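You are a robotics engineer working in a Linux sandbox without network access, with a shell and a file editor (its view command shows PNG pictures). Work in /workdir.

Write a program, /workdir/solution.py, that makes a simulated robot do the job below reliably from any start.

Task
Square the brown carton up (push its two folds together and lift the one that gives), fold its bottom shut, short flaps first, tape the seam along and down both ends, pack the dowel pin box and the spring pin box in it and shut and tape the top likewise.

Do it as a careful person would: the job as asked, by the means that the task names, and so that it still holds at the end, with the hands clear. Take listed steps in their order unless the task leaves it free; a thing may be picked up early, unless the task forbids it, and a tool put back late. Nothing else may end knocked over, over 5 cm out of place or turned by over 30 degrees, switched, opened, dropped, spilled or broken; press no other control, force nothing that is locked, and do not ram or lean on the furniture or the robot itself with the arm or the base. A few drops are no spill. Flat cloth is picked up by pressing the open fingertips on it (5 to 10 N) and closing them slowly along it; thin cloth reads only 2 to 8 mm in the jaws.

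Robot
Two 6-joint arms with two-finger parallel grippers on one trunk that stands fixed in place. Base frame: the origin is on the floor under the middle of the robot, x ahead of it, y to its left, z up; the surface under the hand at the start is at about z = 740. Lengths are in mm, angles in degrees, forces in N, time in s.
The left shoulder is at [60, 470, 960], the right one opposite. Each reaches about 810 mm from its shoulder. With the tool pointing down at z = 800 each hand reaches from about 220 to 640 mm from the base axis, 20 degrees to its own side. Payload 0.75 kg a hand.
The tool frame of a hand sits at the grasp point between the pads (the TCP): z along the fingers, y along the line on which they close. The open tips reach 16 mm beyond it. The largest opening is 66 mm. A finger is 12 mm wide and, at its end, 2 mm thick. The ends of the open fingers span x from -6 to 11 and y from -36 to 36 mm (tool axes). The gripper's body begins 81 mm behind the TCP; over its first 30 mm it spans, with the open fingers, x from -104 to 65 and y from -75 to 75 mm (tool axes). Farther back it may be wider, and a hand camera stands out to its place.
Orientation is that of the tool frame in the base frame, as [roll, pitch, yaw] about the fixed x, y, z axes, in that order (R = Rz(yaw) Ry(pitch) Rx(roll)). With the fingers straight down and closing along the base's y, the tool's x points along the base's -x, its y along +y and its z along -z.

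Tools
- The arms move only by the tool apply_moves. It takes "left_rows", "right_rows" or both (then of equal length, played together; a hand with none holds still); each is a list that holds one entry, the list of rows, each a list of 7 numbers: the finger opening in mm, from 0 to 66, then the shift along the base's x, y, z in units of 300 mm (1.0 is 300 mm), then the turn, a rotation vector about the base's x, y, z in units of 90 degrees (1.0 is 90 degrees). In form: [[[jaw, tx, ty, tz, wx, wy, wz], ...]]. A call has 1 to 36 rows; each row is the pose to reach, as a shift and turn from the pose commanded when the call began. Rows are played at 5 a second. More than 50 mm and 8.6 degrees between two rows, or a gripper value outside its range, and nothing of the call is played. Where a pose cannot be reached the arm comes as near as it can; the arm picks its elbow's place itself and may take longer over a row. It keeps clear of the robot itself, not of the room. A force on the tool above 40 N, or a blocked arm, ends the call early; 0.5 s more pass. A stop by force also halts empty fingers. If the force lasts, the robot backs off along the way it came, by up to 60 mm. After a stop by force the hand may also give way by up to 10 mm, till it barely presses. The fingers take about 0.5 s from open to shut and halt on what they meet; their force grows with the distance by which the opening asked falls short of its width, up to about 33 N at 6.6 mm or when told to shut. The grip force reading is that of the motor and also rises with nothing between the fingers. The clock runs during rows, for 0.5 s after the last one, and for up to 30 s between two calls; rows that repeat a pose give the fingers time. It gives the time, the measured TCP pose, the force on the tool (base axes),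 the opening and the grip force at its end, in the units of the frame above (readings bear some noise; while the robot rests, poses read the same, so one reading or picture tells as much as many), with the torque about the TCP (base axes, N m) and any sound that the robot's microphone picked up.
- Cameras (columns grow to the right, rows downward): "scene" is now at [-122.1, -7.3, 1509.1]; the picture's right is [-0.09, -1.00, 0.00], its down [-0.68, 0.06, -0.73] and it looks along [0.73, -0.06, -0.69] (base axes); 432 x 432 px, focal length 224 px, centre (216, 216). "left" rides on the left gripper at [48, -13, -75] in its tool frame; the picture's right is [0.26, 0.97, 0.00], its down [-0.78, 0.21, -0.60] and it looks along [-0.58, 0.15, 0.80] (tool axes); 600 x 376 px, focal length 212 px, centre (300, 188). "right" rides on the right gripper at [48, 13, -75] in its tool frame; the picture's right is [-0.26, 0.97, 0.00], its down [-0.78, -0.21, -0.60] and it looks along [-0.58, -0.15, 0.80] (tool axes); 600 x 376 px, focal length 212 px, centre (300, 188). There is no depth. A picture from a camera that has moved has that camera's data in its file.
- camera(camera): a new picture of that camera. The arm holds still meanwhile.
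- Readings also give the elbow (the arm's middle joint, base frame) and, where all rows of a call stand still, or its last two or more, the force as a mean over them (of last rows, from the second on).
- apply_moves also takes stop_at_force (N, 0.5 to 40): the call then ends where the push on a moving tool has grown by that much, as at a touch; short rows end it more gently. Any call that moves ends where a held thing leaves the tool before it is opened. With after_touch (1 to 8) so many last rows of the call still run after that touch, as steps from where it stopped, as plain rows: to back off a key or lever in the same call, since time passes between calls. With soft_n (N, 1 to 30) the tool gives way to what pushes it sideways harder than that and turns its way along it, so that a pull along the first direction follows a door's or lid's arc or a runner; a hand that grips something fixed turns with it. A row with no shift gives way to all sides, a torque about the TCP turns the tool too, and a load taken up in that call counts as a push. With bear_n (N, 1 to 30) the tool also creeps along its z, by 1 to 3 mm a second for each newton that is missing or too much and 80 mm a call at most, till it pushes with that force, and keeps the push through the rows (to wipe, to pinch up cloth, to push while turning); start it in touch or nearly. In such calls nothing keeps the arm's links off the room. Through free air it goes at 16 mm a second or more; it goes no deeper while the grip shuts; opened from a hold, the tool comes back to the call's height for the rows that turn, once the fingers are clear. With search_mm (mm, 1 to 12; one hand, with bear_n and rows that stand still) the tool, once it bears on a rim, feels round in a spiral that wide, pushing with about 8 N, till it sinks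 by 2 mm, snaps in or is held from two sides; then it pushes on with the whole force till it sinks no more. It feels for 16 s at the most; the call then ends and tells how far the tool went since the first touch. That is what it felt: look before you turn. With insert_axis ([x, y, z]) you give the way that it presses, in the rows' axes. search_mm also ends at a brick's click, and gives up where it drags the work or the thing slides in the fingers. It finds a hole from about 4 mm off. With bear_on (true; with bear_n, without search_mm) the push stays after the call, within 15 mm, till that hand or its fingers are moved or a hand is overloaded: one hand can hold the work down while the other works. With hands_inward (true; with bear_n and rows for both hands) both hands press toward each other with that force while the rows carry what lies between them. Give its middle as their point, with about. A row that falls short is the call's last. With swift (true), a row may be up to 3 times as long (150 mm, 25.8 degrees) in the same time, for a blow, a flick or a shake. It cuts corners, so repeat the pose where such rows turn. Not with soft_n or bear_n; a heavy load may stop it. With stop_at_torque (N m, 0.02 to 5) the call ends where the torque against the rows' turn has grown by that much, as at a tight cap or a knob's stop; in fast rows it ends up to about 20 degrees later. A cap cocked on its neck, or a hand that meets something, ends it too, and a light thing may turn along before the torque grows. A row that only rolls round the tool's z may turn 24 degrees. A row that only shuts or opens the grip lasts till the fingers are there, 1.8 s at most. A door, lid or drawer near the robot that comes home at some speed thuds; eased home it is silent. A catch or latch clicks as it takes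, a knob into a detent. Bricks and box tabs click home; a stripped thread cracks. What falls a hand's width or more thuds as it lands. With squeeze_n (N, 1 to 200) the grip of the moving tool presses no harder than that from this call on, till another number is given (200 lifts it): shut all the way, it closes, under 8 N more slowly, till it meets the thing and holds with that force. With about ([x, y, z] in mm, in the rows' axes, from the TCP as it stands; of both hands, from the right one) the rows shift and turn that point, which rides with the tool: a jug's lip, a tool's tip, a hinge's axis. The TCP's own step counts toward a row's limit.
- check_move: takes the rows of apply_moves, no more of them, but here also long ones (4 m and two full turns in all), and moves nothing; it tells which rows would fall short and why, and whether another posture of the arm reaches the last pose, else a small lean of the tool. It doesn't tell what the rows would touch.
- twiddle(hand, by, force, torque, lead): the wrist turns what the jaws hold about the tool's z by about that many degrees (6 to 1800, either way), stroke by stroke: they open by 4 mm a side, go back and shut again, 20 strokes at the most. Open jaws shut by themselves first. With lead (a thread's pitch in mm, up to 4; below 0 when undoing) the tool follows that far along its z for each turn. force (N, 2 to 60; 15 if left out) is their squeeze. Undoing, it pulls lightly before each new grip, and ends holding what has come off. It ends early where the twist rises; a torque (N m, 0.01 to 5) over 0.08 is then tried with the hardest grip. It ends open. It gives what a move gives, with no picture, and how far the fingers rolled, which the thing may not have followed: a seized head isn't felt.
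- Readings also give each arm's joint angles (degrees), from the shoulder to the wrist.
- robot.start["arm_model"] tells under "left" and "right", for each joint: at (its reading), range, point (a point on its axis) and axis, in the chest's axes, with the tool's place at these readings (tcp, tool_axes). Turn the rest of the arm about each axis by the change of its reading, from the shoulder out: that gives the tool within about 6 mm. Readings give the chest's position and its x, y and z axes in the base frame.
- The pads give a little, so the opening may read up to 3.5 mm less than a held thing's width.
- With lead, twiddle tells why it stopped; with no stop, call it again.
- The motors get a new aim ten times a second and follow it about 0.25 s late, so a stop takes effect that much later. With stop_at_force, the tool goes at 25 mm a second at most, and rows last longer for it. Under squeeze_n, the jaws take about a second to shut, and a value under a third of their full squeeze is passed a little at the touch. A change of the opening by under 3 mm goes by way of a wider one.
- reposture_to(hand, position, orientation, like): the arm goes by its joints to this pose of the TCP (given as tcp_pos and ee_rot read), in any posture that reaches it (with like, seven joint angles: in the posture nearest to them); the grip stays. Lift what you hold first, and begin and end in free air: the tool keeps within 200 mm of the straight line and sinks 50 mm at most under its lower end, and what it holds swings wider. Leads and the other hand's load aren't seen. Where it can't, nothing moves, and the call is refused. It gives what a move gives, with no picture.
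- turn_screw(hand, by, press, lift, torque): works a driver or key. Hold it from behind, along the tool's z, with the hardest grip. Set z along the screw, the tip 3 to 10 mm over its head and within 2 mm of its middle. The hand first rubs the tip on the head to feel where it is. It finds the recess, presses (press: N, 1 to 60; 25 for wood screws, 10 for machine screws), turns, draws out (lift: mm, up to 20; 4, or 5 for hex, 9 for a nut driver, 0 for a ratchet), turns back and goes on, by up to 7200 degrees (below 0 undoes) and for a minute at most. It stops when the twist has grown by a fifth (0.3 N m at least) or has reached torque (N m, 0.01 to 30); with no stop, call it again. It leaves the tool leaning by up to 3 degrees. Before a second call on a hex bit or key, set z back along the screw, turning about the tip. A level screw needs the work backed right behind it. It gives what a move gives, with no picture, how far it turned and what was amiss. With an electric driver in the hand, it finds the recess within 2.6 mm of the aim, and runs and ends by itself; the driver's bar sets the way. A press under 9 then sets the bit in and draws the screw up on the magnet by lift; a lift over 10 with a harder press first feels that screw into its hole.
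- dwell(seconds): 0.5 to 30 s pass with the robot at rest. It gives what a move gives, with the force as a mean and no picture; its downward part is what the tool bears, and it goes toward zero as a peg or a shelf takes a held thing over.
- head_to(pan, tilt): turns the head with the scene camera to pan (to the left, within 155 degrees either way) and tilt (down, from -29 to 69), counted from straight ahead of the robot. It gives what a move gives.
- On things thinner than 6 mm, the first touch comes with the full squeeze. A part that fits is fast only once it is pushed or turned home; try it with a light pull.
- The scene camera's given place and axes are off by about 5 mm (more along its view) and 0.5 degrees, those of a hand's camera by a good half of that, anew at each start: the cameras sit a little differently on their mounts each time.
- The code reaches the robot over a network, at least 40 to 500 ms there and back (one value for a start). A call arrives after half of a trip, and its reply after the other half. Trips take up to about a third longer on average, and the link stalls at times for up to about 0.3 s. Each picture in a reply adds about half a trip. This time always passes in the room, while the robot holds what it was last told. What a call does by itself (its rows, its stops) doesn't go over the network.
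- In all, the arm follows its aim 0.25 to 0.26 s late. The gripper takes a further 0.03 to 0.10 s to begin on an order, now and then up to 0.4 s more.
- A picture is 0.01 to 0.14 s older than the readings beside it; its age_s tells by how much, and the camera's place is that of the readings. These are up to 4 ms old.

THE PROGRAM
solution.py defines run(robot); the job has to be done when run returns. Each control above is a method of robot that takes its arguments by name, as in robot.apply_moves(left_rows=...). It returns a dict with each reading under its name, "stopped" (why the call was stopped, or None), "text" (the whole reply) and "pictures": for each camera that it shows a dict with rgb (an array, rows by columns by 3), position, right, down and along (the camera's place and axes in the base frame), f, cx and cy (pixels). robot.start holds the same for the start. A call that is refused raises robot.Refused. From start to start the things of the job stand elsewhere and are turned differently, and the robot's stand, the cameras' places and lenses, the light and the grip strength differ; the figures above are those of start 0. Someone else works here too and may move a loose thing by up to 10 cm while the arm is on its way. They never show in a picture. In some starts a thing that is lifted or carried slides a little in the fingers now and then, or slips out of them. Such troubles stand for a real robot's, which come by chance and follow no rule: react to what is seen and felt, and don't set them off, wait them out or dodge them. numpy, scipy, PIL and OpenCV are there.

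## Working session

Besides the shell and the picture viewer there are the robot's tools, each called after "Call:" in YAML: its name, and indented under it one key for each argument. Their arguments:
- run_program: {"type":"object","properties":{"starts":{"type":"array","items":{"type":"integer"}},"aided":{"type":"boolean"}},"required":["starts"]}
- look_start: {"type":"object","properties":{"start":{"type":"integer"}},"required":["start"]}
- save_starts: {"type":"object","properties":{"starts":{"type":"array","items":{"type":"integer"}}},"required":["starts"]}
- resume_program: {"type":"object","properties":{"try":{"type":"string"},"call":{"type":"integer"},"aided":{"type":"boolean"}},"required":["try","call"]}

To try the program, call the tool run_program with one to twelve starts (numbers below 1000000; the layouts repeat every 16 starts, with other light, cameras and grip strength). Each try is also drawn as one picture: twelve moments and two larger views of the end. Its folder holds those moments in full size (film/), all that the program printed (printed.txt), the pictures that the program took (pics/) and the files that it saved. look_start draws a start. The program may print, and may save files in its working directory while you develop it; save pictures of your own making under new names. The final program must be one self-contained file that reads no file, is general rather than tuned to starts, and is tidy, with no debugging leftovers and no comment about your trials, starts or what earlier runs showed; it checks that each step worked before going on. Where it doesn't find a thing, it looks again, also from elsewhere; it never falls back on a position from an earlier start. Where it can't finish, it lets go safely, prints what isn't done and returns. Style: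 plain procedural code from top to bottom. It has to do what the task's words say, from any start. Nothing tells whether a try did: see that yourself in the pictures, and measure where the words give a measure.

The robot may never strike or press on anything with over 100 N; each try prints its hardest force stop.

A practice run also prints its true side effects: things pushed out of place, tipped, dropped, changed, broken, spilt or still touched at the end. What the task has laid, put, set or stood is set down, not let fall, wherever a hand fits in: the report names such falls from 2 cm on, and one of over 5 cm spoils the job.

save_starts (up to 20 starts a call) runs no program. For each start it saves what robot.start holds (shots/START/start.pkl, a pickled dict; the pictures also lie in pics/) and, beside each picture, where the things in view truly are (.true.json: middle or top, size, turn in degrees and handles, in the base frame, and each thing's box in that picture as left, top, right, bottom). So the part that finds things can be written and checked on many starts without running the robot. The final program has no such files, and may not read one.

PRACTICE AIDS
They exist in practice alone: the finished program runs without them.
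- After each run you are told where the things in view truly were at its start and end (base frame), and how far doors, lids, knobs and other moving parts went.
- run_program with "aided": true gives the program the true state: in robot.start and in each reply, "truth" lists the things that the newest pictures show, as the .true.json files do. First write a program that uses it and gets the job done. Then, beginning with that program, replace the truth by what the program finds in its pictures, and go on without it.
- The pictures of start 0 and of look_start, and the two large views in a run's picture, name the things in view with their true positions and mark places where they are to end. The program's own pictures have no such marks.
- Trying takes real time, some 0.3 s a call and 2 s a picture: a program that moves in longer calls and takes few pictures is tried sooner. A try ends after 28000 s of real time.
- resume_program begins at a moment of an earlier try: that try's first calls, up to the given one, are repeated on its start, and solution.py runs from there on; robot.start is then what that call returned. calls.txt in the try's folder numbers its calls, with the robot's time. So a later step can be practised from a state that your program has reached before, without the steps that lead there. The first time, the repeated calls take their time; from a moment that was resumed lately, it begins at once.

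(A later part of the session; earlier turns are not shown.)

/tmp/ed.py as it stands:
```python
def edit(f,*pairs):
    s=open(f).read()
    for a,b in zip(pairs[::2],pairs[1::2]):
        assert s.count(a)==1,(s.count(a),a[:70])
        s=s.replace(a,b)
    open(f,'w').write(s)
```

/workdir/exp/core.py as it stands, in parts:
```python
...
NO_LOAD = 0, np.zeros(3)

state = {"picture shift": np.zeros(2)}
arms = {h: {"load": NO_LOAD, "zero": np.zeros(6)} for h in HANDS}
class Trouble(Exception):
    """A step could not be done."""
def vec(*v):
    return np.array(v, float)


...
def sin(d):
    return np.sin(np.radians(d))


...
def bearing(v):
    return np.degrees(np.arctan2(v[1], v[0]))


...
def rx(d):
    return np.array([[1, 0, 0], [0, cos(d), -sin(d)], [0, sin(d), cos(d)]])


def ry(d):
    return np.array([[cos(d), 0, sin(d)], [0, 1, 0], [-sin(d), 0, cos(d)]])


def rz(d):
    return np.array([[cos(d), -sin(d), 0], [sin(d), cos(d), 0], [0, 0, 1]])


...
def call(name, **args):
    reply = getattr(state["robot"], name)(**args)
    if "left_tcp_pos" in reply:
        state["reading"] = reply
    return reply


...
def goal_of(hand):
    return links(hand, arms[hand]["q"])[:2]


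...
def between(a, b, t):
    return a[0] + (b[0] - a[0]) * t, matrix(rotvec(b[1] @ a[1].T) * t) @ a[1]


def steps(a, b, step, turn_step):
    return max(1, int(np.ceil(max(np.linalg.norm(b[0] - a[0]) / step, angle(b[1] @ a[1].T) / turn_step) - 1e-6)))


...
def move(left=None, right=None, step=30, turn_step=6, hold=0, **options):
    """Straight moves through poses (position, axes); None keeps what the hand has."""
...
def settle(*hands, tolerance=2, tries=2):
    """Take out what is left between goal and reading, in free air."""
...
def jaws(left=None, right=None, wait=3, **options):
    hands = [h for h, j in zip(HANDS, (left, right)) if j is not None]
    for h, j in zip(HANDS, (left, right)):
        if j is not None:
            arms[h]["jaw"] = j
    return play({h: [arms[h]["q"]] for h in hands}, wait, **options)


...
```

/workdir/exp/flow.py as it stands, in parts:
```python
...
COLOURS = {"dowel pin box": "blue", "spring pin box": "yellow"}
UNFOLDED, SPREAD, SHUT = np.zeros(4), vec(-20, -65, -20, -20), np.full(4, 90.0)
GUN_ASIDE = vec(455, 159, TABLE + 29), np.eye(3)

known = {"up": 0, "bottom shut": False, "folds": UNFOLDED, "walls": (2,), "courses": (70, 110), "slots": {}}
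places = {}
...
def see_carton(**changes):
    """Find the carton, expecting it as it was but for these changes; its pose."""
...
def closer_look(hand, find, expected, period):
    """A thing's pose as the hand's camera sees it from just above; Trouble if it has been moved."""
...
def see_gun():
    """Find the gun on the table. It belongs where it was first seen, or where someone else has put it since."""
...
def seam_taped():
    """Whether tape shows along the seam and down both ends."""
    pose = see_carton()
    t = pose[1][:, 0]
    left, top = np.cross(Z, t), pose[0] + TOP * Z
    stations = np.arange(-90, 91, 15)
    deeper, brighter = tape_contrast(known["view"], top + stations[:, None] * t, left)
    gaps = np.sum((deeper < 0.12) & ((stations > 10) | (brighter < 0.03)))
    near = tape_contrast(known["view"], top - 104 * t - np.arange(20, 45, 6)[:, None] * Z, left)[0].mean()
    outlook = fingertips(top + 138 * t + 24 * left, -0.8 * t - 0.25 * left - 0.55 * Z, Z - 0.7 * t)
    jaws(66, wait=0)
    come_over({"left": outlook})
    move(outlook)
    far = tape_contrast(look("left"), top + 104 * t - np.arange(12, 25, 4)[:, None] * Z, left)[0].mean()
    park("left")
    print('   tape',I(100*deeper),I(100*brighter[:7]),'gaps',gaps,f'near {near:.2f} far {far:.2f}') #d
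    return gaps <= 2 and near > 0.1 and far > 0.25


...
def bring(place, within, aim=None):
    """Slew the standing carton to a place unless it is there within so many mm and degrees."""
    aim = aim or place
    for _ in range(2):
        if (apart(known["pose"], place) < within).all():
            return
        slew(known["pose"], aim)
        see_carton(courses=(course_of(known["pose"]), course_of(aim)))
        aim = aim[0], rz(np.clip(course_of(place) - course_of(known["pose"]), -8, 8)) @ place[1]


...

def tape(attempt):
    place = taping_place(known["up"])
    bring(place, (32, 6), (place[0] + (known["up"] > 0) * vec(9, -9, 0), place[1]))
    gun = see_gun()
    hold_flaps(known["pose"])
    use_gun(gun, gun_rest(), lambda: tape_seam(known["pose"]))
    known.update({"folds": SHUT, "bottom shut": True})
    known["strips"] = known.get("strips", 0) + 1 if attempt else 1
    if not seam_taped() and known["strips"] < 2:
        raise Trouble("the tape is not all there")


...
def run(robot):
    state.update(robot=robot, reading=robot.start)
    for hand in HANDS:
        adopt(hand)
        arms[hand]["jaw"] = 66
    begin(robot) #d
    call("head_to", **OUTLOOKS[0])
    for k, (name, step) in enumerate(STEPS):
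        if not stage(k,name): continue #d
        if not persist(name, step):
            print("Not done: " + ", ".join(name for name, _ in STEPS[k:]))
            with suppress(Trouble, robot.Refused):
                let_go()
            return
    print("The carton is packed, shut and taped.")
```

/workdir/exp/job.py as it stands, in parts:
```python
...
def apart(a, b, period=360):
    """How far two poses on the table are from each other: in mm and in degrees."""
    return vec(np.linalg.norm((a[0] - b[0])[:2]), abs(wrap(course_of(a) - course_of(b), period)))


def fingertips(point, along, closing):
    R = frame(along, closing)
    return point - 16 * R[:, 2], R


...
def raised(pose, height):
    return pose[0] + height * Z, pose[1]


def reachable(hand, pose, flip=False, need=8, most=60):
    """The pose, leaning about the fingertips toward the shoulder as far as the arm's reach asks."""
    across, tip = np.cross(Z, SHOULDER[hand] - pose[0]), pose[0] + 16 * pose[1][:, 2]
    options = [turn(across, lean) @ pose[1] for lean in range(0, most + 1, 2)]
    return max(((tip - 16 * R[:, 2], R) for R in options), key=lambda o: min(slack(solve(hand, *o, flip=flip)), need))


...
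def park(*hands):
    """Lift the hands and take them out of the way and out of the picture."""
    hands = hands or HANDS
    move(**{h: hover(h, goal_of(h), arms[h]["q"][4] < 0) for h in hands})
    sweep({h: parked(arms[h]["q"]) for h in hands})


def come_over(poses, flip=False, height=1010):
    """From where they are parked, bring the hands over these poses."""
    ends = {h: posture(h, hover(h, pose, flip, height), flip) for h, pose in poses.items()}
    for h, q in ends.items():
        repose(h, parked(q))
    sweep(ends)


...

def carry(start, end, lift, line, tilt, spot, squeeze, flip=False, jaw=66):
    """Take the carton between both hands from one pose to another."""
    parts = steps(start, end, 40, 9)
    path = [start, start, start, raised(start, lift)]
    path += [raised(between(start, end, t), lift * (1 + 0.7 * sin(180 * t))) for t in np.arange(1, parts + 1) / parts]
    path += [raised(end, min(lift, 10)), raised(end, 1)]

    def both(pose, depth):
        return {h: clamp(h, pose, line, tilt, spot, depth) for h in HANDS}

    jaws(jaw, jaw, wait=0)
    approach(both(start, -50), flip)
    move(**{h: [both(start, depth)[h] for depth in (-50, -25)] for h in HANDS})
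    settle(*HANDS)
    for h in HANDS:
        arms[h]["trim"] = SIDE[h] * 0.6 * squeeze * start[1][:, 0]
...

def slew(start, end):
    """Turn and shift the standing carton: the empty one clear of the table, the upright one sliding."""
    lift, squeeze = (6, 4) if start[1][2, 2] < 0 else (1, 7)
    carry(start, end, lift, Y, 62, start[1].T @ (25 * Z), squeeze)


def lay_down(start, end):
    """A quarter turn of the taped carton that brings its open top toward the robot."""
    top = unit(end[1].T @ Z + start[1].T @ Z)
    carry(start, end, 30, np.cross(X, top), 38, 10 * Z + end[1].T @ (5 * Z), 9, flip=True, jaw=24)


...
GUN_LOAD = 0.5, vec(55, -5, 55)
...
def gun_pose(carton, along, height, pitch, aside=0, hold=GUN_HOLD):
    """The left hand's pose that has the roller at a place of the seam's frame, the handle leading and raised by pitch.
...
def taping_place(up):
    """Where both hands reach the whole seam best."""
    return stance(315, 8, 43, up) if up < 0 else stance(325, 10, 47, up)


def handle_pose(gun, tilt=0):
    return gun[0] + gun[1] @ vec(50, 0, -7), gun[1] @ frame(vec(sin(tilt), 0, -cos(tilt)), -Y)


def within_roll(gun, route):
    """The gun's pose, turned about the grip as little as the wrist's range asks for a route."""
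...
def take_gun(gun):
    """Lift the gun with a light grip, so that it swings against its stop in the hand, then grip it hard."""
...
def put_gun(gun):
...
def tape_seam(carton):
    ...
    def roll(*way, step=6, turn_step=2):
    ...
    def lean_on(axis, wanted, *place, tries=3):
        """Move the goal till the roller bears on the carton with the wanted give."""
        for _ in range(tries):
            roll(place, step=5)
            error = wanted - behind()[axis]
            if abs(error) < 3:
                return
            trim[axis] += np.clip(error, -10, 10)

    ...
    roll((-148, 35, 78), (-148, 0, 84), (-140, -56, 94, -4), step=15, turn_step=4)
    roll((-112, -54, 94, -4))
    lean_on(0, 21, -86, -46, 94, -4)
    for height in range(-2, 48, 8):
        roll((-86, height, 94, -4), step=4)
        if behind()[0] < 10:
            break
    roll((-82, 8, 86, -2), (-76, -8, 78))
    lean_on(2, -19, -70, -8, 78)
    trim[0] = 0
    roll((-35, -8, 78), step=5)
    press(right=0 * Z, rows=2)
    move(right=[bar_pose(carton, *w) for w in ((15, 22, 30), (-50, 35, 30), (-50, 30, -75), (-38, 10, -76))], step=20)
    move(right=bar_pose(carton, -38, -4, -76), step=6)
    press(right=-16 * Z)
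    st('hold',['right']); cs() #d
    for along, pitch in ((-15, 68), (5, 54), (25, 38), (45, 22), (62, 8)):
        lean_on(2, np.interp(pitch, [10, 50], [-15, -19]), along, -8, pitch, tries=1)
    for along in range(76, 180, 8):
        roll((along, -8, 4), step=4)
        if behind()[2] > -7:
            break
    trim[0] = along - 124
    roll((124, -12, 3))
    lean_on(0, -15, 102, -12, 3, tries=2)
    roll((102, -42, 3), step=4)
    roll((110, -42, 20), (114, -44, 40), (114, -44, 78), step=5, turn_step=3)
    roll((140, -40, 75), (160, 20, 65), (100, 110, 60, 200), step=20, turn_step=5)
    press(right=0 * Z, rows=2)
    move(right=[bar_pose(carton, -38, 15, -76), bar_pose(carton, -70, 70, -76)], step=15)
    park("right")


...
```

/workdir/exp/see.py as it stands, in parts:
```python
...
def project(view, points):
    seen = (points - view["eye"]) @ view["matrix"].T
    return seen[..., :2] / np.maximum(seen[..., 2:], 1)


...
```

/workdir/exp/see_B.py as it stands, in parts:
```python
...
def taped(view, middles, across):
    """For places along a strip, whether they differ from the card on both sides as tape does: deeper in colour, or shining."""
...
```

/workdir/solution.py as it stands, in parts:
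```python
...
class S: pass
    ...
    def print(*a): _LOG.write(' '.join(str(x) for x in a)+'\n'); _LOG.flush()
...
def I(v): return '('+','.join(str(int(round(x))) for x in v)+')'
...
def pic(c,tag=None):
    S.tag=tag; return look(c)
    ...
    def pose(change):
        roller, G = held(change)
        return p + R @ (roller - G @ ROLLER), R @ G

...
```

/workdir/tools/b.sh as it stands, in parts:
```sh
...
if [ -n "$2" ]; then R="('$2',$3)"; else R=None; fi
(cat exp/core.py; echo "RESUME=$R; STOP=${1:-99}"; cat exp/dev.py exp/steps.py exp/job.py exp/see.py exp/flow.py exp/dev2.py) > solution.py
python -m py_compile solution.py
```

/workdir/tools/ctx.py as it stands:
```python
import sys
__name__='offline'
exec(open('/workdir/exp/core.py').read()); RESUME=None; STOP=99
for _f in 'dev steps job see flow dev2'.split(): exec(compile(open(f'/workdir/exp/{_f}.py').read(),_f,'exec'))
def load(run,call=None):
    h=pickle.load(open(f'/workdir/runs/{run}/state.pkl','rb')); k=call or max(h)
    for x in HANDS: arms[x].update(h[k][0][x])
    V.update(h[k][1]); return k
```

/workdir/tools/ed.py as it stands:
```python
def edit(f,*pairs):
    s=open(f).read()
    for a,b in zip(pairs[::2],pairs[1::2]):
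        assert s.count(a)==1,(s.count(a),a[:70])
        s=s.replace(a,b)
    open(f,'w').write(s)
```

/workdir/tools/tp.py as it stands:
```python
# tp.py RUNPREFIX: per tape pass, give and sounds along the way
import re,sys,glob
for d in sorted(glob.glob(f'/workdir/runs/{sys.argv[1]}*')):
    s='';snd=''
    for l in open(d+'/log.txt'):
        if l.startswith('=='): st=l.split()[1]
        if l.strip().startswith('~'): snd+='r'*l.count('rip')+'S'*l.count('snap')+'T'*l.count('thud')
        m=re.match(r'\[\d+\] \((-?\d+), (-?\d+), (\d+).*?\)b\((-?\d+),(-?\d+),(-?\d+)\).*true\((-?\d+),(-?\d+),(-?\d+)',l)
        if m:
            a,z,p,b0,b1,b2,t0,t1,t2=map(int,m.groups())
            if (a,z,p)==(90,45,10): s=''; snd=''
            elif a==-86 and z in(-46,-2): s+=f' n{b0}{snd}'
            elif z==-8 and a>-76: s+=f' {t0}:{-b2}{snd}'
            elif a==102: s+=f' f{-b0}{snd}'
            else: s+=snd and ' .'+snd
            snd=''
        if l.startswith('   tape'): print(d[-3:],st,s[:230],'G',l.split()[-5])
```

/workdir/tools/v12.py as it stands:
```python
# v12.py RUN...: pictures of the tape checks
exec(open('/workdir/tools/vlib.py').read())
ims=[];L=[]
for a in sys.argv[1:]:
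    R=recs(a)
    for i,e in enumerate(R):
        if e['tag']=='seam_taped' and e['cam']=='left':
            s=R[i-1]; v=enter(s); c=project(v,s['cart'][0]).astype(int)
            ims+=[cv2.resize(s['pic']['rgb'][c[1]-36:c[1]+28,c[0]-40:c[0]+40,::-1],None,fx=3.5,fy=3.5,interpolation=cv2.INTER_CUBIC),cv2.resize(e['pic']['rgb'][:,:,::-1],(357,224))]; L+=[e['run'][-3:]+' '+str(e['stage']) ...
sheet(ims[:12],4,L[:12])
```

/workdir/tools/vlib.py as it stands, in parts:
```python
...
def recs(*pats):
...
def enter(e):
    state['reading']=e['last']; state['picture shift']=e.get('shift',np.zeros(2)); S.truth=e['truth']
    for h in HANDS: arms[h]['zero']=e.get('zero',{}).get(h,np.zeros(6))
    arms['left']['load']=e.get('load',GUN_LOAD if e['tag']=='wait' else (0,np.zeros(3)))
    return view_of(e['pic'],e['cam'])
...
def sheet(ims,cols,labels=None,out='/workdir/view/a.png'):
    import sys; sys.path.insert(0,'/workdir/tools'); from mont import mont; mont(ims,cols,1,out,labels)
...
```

```bash
cd /workdir && cat > /tmp/e2.py <<'EOF'
exec(open('/workdir/tools/ed.py').read())
edit('exp/core.py',
'state = {"picture shift": np.zeros(2)}','state = {"picture shift": np.zeros(2), "heard": ""}',
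'''        state["reading"] = reply
''','''        state["reading"] = reply
    state["heard"] += str(reply.get("heard", ""))
''')
edit('exp/job.py',
'''    parts = steps(start, end, 40, 9)
    path = [start, start, start, raised(start, lift)]
    path += [raised(between(start, end, t), lift * (1 + 0.7 * sin(180 * t))) for t in np.arange(1, parts + 1) / parts]
''','''    path = [start, start, start, raised(start, lift)]
    for a, b in zip(poses, poses[1:]):
        parts = steps(a, b, 40, 9)
        path += [raised(between(a, b, t), lift * (1 + 0.7 * sin(180 * t))) for t in np.arange(1, parts + 1) / parts]
''',
'''def carry(start, end, lift, line, tilt, spot, squeeze, flip=False, jaw=66):
    """Take the carton between both hands from one pose to another."""
''','''def carry(poses, lift, line, tilt, spot, squeeze, flip=False, jaw=66):
    """Take the carton between both hands through poses."""
    start, end = poses[0], poses[-1]
''',
'''def slew(start, end):
    """Turn and shift the standing carton: the empty one clear of the table, the upright one sliding."""
    lift, squeeze = (6, 4) if start[1][2, 2] < 0 else (1, 7)
    carry(start, end, lift, Y, 62, start[1].T @ (25 * Z), squeeze)
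''','''def slew(start, end, firmness):
    """Turn and shift the standing carton: the empty one clear of the table, the upright one pushed endwise if it can be."""
    lift, squeeze, poses = 6, 4, [start, end]
    if start[1][2, 2] > 0:
        way = end[0] - start[0]
        via = (end[0], start[1]) if abs(way @ start[1][:, 0]) > abs(way @ end[1][:, 0]) else (start[0], end[1])
        lift, squeeze, poses = 1, 8, [start, via, end]
    carry(poses, lift, Y, 62, start[1].T @ (25 * Z), squeeze * firmness)
''',
'carry(start, end, 30, np.cross','carry([start, end], 30, np.cross',
'''            if abs(error) < 3:
''','''            if abs(error) < (3, 0, 1.5)[axis]:
''',
'''    lean_on(2, -19, -70, -8, 78)
    trim[0] = 0
''','''    lean_on(2, -19, -70, -8, 78)
    trim[0], state["heard"] = 0, ""
''',
'lean_on(2, np.interp(pitch, [10, 50], [-15, -19]), along','lean_on(2, np.interp(pitch, [10, 50], [-17.5, -19]), along',
'''    roll((102, -42, 3), step=4)
''','''    state["strip torn"] = "snap" in state["heard"]
    roll((102, -42, 3), step=4)
''',
)
edit('exp/flow.py',
'''    for _ in range(2):
        if (apart(known["pose"], place) < within).all():
            return
        slew(known["pose"], aim)
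''','''    for firmness in (1, 1.35, 1.7):
        if (apart(known["pose"], place) < within).all():
            return
        slew(known["pose"], aim, firmness)
''',
'''    pose = see_carton()
    t = pose[1][:, 0]
''','''    pose = known["pose"]
    t = pose[1][:, 0]
''',
'''    gaps = np.sum((deeper < 0.12) & ((stations > 10) | (brighter < 0.03)))
''','''    bare = deeper < 0.12
    gaps = bare[stations > 10].any() or (bare & (brighter < 0.03)).sum() > 3
''',
'return gaps <= 2 and near','return not gaps and near',
"'gaps',gaps,","'gaps',int(gaps),",
'''    known.update({"folds": SHUT, "bottom shut": True})
    known["strips"] = known.get("strips", 0) + 1 if attempt else 1
    if not seam_taped() and known["strips"] < 2:
        raise Trouble("the tape is not all there")
''','''    see_carton(folds=SHUT)
    if known["seen_folds"][1::2].min() < 70:
        known["folds"] = AJAR
        raise Trouble("the tape does not hold the flaps")
    known["bottom shut"] = True
    known["strips"] += 1
    if (state["strip torn"] and known["strips"] == 1) or not seam_taped():
        if known["strips"] < 3:
            raise Trouble("the tape is not all there")
        known["doubts"].append("a seam is held by tape, but tape was not seen all along it")
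''',
'''def tape(attempt):
''','''def tape(attempt):
    if not attempt:
        known["strips"] = 0
''',
'UNFOLDED, SPREAD, SHUT = np.zeros(4), vec(-20, -65, -20, -20), np.full(4, 90.0)','UNFOLDED, AJAR, SHUT = np.zeros(4), vec(90, 48, 90, 48), np.full(4, 90.0)',
'"slots": {}}','"slots": {}, "doubts": []}',
'''    print("The carton is packed, shut and taped.")''','''    print("Not sure: " + "; ".join(known["doubts"]) if known["doubts"] else "The carton is packed, shut and taped.")''',
)
EOF
python /tmp/e2.py && cat > exp/x2.py <<'EOF'

def gtruth():
    call('dwell',seconds=1); g=S.truth['red tape gun']; return f"C{I(g['centre'])} H{I(np.array(g['handles'][0])-g['centre'])} y{g['yaw']:.0f} t{g['tilt']}"
def drops(attempt):
    home=see_gun(); C=taping_place(-1); k0=int(home[0][1])
    todo=[('level',130),('level',230),('level',320),('down',130),('down',220),('down',330),('t',0),('t',1)]
    for n in range(8):
        how,z=todo[(n if n<3 else 3+(n+k0)%5)]
        gun=see_gun()
        if apart(gun,home)[0]>40 or apart(gun,home)[1]>15: take_gun(gun); put_gun(home); gun=see_gun()
        grip=handle_pose(within_roll(gun,lambda g:[raised(handle_pose(g,20),z) for z in (0,130)]),20)
        jaws(60,wait=0); come_over({'left':grip}); move([raised(grip,80),raised(grip,45)]); settle('left')
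        g=closer_look('left',find_gun,gun,360); g=within_roll(g,lambda g:[raised(handle_pose(g,20),z) for z in (0,130)]); grip=handle_pose(g,20)
        move([raised(grip,35),grip],step=10); jaws(0,wait=5); arms['left']['load']=GUN_LOAD
        if how=='level': move([raised(grip,85),raised(handle_pose(g,46),130),raised(handle_pose(g,46),z)],step=10,hold=2)
        elif how=='down': move(raised(grip,z),step=12,hold=2)
        else:
            move(reachable('left',raised(grip,330),need=30),step=15); e=gun_pose(C,0,110,60,200); move(between(goal_of('left'),e,.5+.5*z),step=25,turn_step=5)
        a=gtruth(); arms['left']['load']=NO_LOAD; jaws(26,wait=3,loose=True); jaws(60,loose=True); park('left'); print('DROP',how,z,a,'->',gtruth()); pic('scene','fallen')
        if S.truth['red tape gun']['tilt']>5: break
    t=S.truth['red tape gun']; p=vec(*t['handles'][0]); pose=reachable('left',fingertips(p+130*Z,-Z,Y)); come_over({'left':pose}); move(pose); pic('left','fallen')
STEPS=(('drops',drops),)
_p=persist
def persist(n,s): return _p(n,s,1)
EOF
tools/b.sh && cat exp/x2.py >> solution.py
```

```text
(no output)
```

Call:
run_program:
  starts: [2,7,9,13]
  aided: true

```text
start 2: the program ran to its end; ended at 57 s after 35 calls; force stops 0; side effects: none; picture: runs/095_start2/film.png
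truly, at the start (base frame, mm): dowel pin box middle [593.0, 161.0, 757.0], turned 121.0 degrees; brown carton inside top [306.0, 63.0, 813.0], turned -98.0 degrees; spring pin box middle [483.0, -173.0, 757.0], turned 66.0 degrees; brown carton back bottom flap middle [245.0, -70.0, 751.0], turned to 0.0 degrees (shut 90.0, open 0.0); brown carton back wall middle [331.0, -82.0, 751.0], turned to 178.0 degrees (shut 90.0, open 0.0); brown carton back top flap middle [416.0, -94.0, 751.0], turned to 0.0 degrees (shut 90.0, open 0.0); brown carton front bottom flap middle [265.0, 69.0, 742.0], turned to 0.0 degrees (shut 90.0, open 0.0); brown carton left bottom flap middle [273.0, 98.0, 748.0], turned to 0.0 degrees (shut 90.0, open 0.0); brown carton left wall middle [354.0, 87.0, 748.0], turned to 2.0 degrees (shut 90.0, open 0.0); brown carton front top flap middle [436.0, 45.0, 742.0], turned to 0.0 degrees (shut 90.0, open 0.0); brown carton left top flap middle [436.0, 75.0, 748.0], turned to 0.0 degrees (shut 90.0, open 0.0)
truly, at the end (base frame, mm): brown carton middle [350.0, 57.0, 742.0], turned -98.0 degrees; dowel pin box middle [593.0, 161.0, 757.0], turned 121.0 degrees; brown carton inside top [306.0, 63.0, 813.0], turned -98.0 degrees; spring pin box middle [483.0, -173.0, 757.0], turned 66.0 degrees; red tape gun middle [408.0, 241.0, 767.0], turned 26.0 degrees; brown carton left bottom flap middle [273.0, 98.0, 748.0], turned to 0.0 degrees (shut 90.0, open 0.0); brown carton left wall middle [354.0, 87.0, 748.0], turned to 2.0 degrees (shut 90.0, open 0.0); brown carton front bottom flap middle [265.0, 69.0, 742.0], turned to 0.0 degrees (shut 90.0, open 0.0); brown carton left top flap middle [436.0, 75.0, 748.0], turned to 0.0 degrees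 (shut 90.0, open 0.0); brown carton front top flap middle [436.0, 45.0, 742.0], turned to 0.0 degrees (shut 90.0, open 0.0); brown carton back bottom flap middle [245.0, -70.0, 751.0], turned to 0.0 degrees (shut 90.0, open 0.0); brown carton back wall middle [331.0, -82.0, 751.0], turned to 178.0 degrees (shut 90.0, open 0.0); bronze bush middle [502.0, -436.0, 757.0], turned 90.0 degrees; brown carton back top flap middle [416.0, -94.0, 751.0], turned to 0.0 degrees (shut 90.0, open 0.0); feed roller middle [502.0, -492.0, 759.0], turned 90.0 degrees; bronze bush middle [502.0, -548.0, 757.0], turned 90.0 degrees
truly, parts that move: brown carton back bottom flap turns from 90 (shut) to 0 (open) degrees: 0 at the start, 0 to 0 on the way, 0 at the end; brown carton back wall turns from 90 (shut) to 0 (open) degrees: 178 at the start, 178 to 178 on the way, 178 at the end; brown carton back top flap turns from 90 (shut) to 0 (open) degrees: 0 at the start, 0 to 0 on the way, 0 at the end; brown carton front bottom flap turns from 90 (shut) to 0 (open) degrees: 0 at the start, 0 to 0 on the way, 0 at the end; brown carton left bottom flap turns from 90 (shut) to 0 (open) degrees: 0 at the start, 0 to 0 on the way, 0 at the end; brown carton left wall turns from 90 (shut) to 0 (open) degrees: 2 at the start, 2 to 2 on the way, 2 at the end; brown carton front top flap turns from 90 (shut) to 0 (open) degrees: 0 at the start, 0 to 0 on the way, 0 at the end; brown carton left top flap turns from 90 (shut) to 0 (open) degrees: 0 at the start, 0 to 0 on the way, 0 at the end

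start 7: the program ran to its end; ended at 54 s after 35 calls; force stops 0; side effects: none; picture: runs/095_start7/film.png
truly, at the start (base frame, mm): brown carton middle [318.0, 100.0, 742.0], turned -91.0 degrees; dowel pin box middle [618.0, 151.0, 757.0], turned 77.0 degrees; brown carton inside top [273.0, 100.0, 813.0], turned -91.0 degrees; spring pin box middle [618.0, -65.0, 757.0], turned -155.0 degrees; brown carton back top flap middle [402.0, -42.0, 751.0], turned to 0.0 degrees (shut 90.0, open 0.0); brown carton back wall middle [315.0, -40.0, 751.0], turned to 178.0 degrees (shut 90.0, open 0.0); red tape gun middle [415.0, 339.0, 769.0], turned 2.0 degrees; brown carton back bottom flap middle [229.0, -39.0, 751.0], turned to 0.0 degrees (shut 90.0, open 0.0); brown carton left top flap middle [401.0, 128.0, 748.0], turned to 0.0 degrees (shut 90.0, open 0.0); brown carton left wall middle [318.0, 130.0, 748.0], turned to 2.0 degrees (shut 90.0, open 0.0); brown carton front top flap middle [404.0, 98.0, 742.0], turned to 0.0 degrees (shut 90.0, open 0.0); brown carton left bottom flap middle [236.0, 131.0, 748.0], turned to 0.0 degrees (shut 90.0, open 0.0); feed roller middle [502.0, -492.0, 759.0], turned 90.0 degrees; feed roller middle [562.0, -492.0, 759.0], turned 90.0 degrees
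truly, at the end (base frame, mm): brown carton middle [318.0, 100.0, 742.0], turned -91.0 degrees; dowel pin box middle [618.0, 151.0, 757.0], turned 77.0 degrees; brown carton inside top [273.0, 100.0, 813.0], turned -91.0 degrees; spring pin box middle [618.0, -65.0, 757.0], turned -155.0 degrees; red tape gun middle [416.0, 234.0, 786.0], turned 2.0 degrees; brown carton left wall middle [318.0, 130.0, 748.0], turned to 2.0 degrees (shut 90.0, open 0.0); brown carton left top flap middle [401.0, 128.0, 748.0], turned to 0.0 degrees (shut 90.0, open 0.0); brown carton left bottom flap middle [236.0, 131.0, 748.0], turned to 0.0 degrees (shut 90.0, open 0.0); brown carton front top flap middle [404.0, 98.0, 742.0], turned to 0.0 degrees (shut 90.0, open 0.0); brown carton back wall middle [315.0, -40.0, 751.0], turned to 178.0 degrees (shut 90.0, open 0.0); brown carton back top flap middle [402.0, -42.0, 751.0], turned to 0.0 degrees (shut 90.0, open 0.0); brown carton back bottom flap middle [229.0, -39.0, 751.0], turned to 0.0 degrees (shut 90.0, open 0.0); bronze bush middle [502.0, -436.0, 757.0], turned 90.0 degrees; feed roller middle [502.0, -492.0, 759.0], turned 90.0 degrees; feed roller middle [562.0, -492.0, 759.0], turned 90.0 degrees; bronze bush middle [502.0, -548.0, 757.0], turned 90.0 degrees
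truly, parts that move: brown carton back top flap turns from 90 (shut) to 0 (open) degrees: 0 at the start, 0 to 0 on the way, 0 at the end; brown carton back wall turns from 90 (shut) to 0 (open) degrees: 178 at the start, 178 to 178 on the way, 178 at the end; brown carton back bottom flap turns from 90 (shut) to 0 (open) degrees: 0 at the start, 0 to 0 on the way, 0 at the end; brown carton left top flap turns from 90 (shut) to 0 (open) degrees: 0 at the start, 0 to 0 on the way, 0 at the end; brown carton left wall turns from 90 (shut) to 0 (open) degrees: 2 at the start, 2 to 2 on the way, 2 at the end; brown carton front top flap turns from 90 (shut) to 0 (open) degrees: 0 at the start, 0 to 0 on the way, 0 at the end; brown carton left bottom flap turns from 90 (shut) to 0 (open) degrees: 0 at the start, 0 to 0 on the way, 0 at the end; brown carton front bottom flap turns from 90 (shut) to 0 (open) degrees: 0 at the start, 0 to 0 on the way, 0 at the end

start 9: the program ran to its end; ended at 144 s after 87 calls; force stops 1, the hardest at 40 N; side effects: none; picture: runs/095_start9/film.png
truly, at the start (base frame, mm): dowel pin box middle [655.0, 101.0, 757.0], turned -58.0 degrees; brown carton inside top [383.0, 110.0, 813.0], turned -103.0 degrees; spring pin box middle [597.0, -150.0, 757.0], turned -152.0 degrees; brown carton back wall middle [396.0, -37.0, 751.0], turned to 178.0 degrees (shut 90.0, open 0.0); brown carton back bottom flap middle [312.0, -18.0, 751.0], turned to 0.0 degrees (shut 90.0, open 0.0); brown carton left bottom flap middle [353.0, 147.0, 748.0], turned to 0.0 degrees (shut 90.0, open 0.0); brown carton back top flap middle [480.0, -56.0, 751.0], turned to 0.0 degrees (shut 90.0, open 0.0); brown carton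 front bottom flap middle [342.0, 119.0, 742.0], turned to 0.0 degrees (shut 90.0, open 0.0); brown carton left wall middle [433.0, 129.0, 748.0], turned to 2.0 degrees (shut 90.0, open 0.0); red tape gun middle [465.0, 339.0, 769.0], turned 2.0 degrees; brown carton left top flap middle [514.0, 111.0, 748.0], turned to 0.0 degrees (shut 90.0, open 0.0)
truly, at the end (base frame, mm): brown carton middle [427.0, 100.0, 742.0], turned -103.0 degrees; dowel pin box middle [655.0, 101.0, 757.0], turned -58.0 degrees; brown carton inside top [383.0, 110.0, 813.0], turned -103.0 degrees; spring pin box middle [597.0, -150.0, 757.0], turned -152.0 degrees; red tape gun middle [494.0, 327.0, 769.0], turned -13.0 degrees; bronze bush middle [552.0, -436.0, 757.0], turned 90.0 degrees; feed roller middle [552.0, -492.0, 759.0], turned 90.0 degrees; bronze bush middle [552.0, -548.0, 757.0], turned 90.0 degrees; feed roller middle [612.0, -492.0, 759.0], turned 90.0 degrees; brown carton left wall middle [433.0, 129.0, 748.0], turned to 2.0 degrees (shut 90.0, open 0.0); brown carton left top flap middle [514.0, 111.0, 748.0], turned to 0.0 degrees (shut 90.0, open 0.0); brown carton left bottom flap middle [353.0, 147.0, 748.0], turned to 0.0 degrees (shut 90.0, open 0.0); short sleeve middle [612.0, -548.0, 763.0], turned 90.0 degrees; thumb nut middle [672.0, -436.0, 756.0], turned 90.0 degrees; brown carton front top flap middle [511.0, 81.0, 742.0], turned to 0.0 degrees (shut 90.0, open 0.0); kitting board middle [642.0, -492.0, 756.0], turned -90.0 degrees
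truly, parts that move: brown carton back wall turns from 90 (shut) to 0 (open) degrees: 178 at the start, 178 to 178 on the way, 178 at the end; brown carton back bottom flap turns from 90 (shut) to 0 (open) degrees: 0 at the start, 0 to 0 on the way, 0 at the end; brown carton left bottom flap turns from 90 (shut) to 0 (open) degrees: 0 at the start, 0 to 0 on the way, 0 at the end; brown carton back top flap turns from 90 (shut) to 0 (open) degrees: 0 at the start, 0 to 0 on the way, 0 at the end; brown carton front bottom flap turns from 90 (shut) to 0 (open) degrees: 0 at the start, 0 to 0 on the way, 0 at the end; brown carton left wall turns from 90 (shut) to 0 (open) degrees: 2 at the start, 2 to 2 on the way, 2 at the end; brown carton left top flap turns from 90 (shut) to 0 (open) degrees: 0 at the start, 0 to 0 on the way, 0 at the end; brown carton front top flap turns from 90 (shut) to 0 (open) degrees: 0 at the start, 0 to 0 on the way, 0 at the end

start 13: the program ran to its end; ended at 54 s after 34 calls; force stops 0; side effects: none; picture: runs/095_start13/film.png
truly, at the start (base frame, mm): brown carton middle [339.0, 58.0, 742.0], turned -102.0 degrees; dowel pin box middle [599.0, 84.0, 757.0], turned -143.0 degrees; brown carton inside top [295.0, 67.0, 813.0], turned -102.0 degrees; spring pin box middle [577.0, -148.0, 757.0], turned 90.0 degrees; red tape gun middle [425.0, 292.0, 769.0], turned 2.0 degrees; brown carton left wall middle [345.0, 87.0, 748.0], turned to 2.0 degrees (shut 90.0, open 0.0); brown carton left top flap middle [425.0, 70.0, 748.0], turned to 0.0 degrees (shut 90.0, open 0.0); brown carton left bottom flap middle [264.0, 104.0, 748.0], turned to 0.0 degrees (shut 90.0, open 0.0); brown carton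 back wall middle [310.0, -79.0, 751.0], turned to 178.0 degrees (shut 90.0, open 0.0); brown carton back top flap middle [395.0, -97.0, 751.0], turned to 0.0 degrees (shut 90.0, open 0.0); brown carton front top flap middle [423.0, 40.0, 742.0], turned to 0.0 degrees (shut 90.0, open 0.0); brown carton front bottom flap middle [254.0, 75.0, 742.0], turned to 0.0 degrees (shut 90.0, open 0.0); brown carton back bottom flap middle [226.0, -62.0, 751.0], turned to 0.0 degrees (shut 90.0, open 0.0)
truly, at the end (base frame, mm): brown carton middle [339.0, 58.0, 742.0], turned -102.0 degrees; dowel pin box middle [599.0, 83.0, 757.0], turned -143.0 degrees; brown carton inside top [295.0, 67.0, 813.0], turned -102.0 degrees; spring pin box middle [577.0, -148.0, 757.0], turned 90.0 degrees; red tape gun middle [448.0, 186.0, 786.0], turned -27.0 degrees; brown carton left wall middle [345.0, 87.0, 748.0], turned to 2.0 degrees (shut 90.0, open 0.0); brown carton left bottom flap middle [264.0, 104.0, 748.0], turned to 0.0 degrees (shut 90.0, open 0.0); brown carton left top flap middle [425.0, 70.0, 748.0], turned to 0.0 degrees (shut 90.0, open 0.0); brown carton front bottom flap middle [254.0, 75.0, 742.0], turned to 0.0 degrees (shut 90.0, open 0.0); brown carton front top flap middle [423.0, 40.0, 742.0], turned to 0.0 degrees (shut 90.0, open 0.0); brown carton back wall middle [310.0, -79.0, 751.0], turned to 178.0 degrees (shut 90.0, open 0.0); brown carton back bottom flap middle [226.0, -62.0, 751.0], turned to 0.0 degrees (shut 90.0, open 0.0); brown carton back top flap middle [395.0, -97.0, 751.0], turned to 0.0 degrees (shut 90.0, open 0.0); bronze bush middle [502.0, -486.0, 757.0], turned 90.0 degrees; feed roller middle [502.0, -542.0, 759.0], turned 90.0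 degrees; feed roller middle [562.0, -542.0, 759.0], turned 90.0 degrees
truly, parts that move: brown carton left wall turns from 90 (shut) to 0 (open) degrees: 2 at the start, 2 to 2 on the way, 2 at the end; brown carton left top flap turns from 90 (shut) to 0 (open) degrees: 0 at the start, 0 to 0 on the way, 0 at the end; brown carton left bottom flap turns from 90 (shut) to 0 (open) degrees: 0 at the start, 0 to 0 on the way, 0 at the end; brown carton back wall turns from 90 (shut) to 0 (open) degrees: 178 at the start, 178 to 178 on the way, 178 at the end; brown carton back top flap turns from 90 (shut) to 0 (open) degrees: 0 at the start, 0 to 0 on the way, 0 at the end; brown carton front top flap turns from 90 (shut) to 0 (open) degrees: 0 at the start, 0 to 0 on the way, 0 at the end; brown carton front bottom flap turns from 90 (shut) to 0 (open) degrees: 0 at the start, 0 to 0 on the way, 0 at the end; brown carton back bottom flap turns from 90 (shut) to 0 (open) degrees: 0 at the start, 0 to 0 on the way, 0 at the end
```

```bash
cd /workdir; for d in runs/095*; do echo $d; grep -E "DROP|Trouble|EXC" $d/log.txt | cut -c1-150; done
```

```text
runs/095_start13
DROP level 130 C(420,297,909) H(-87,-21,-30) y2 t20 -> C(448,186,786) H(-81,42,-28) y-27 t90
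runs/095_start2
DROP level 130 C(418,347,900) H(-93,-19,6) y1 t4 -> C(408,241,767) H(-91,-25,-6) y26 t176
runs/095_start7
DROP level 130 C(420,339,903) H(-93,-18,4) y0 t3 -> C(416,234,786) H(-91,-4,-28) y2 t90
runs/095_start9
DROP level 130 C(463,333,917) H(-85,-17,-39) y0 t24 -> C(476,285,769) H(-91,-29,0) y8 t0
DROP level 230 C(466,337,1023) H(-84,-5,-46) y-9 t28 -> C(496,334,769) H(-95,7,0) y-15 t0
Trouble while drops: stopped in row 2 (left hand): the force on the tool passed its limit at 40 N (the readings are from after the stop); the commande
```

```bash
cd /workdir && cat > /tmp/a.py <<'EOF'
exec(open('/workdir/tools/vlib.py').read())
ims=[]
for a in('095_start2','095_start7','095_start13'):
    for e in recs(a)[-2:]:
        v=enter(e); c=project(v,vec(*e['truth']['red tape gun']['centre'])).astype(int)
        ims.append(cv2.resize(e['pic']['rgb'][c[1]-40:c[1]+40,c[0]-40:c[0]+40,::-1],(376,376),interpolation=cv2.INTER_CUBIC) if e['cam']=='scene' else e['pic']['rgb'][:,60:540,::-1])
sheet(ims[0::2]+ims[1::2],3)
EOF
python /tmp/a.py
```

```text
(no output)
```

View /workdir/view/a.png

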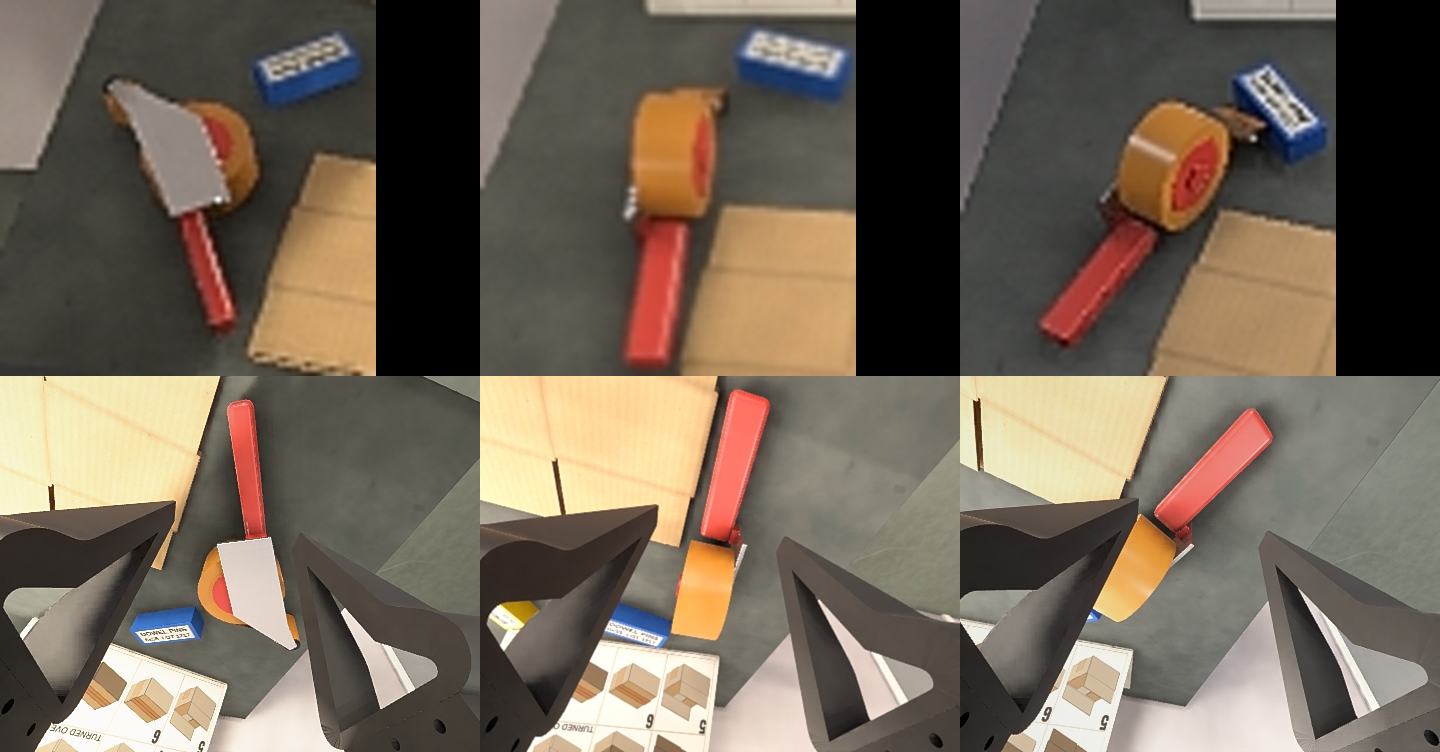

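```bash
cd /workdir && cat > /tmp/a.py <<'EOF'
exec(open('/workdir/tools/vlib.py').read())
ims=[]
for a,roll,pitch in(('095_start2',180,-4),('095_start7',90,-5.6)):
  e=recs(a)[-1]; v=enter(e); g=e['truth']['red tape gun']; H=vec(*g['handles'][0]); C=vec(*g['centre'])
  G=rz(bearing(C-H)+(11.5 if roll==180 else 0))@ry(pitch)@rx(roll); print(g['size'],I(G.T@(C-H)))
  gx,gy=np.meshgrid(np.arange(-80,270,.5),np.arange(90,-60,-.5))
  P=H+np.stack([gx,gy,0*gx-28] if roll==180 else [gx,0*gx+11,gy-15],-1)@G.T; px=project(v,P).astype(np.float32)
  im=cv2.remap(e['pic']['rgb'][:,:,::-1],px[...,0],px[...,1],cv2.INTER_LINEAR)
  for x in range(-50,270,50): cv2.line(im,(2*(x+80),0),(2*(x+80),300),(0,255,0) if x else (255,0,0),1)
  for y in(-50,0,50): y0=2*(90-y) if roll==180 else 2*(75-y); cv2.line(im,(0,y0),(700,y0),(0,255,0) if y else (255,0,0),1)
  ims.append(im)
sheet(ims,2)
EOF
python /tmp/a.py
```

```text
[307.0, 125.0, 58.0] (93,19,0)
[307.0, 125.0, 58.0] (93,19,0)
```

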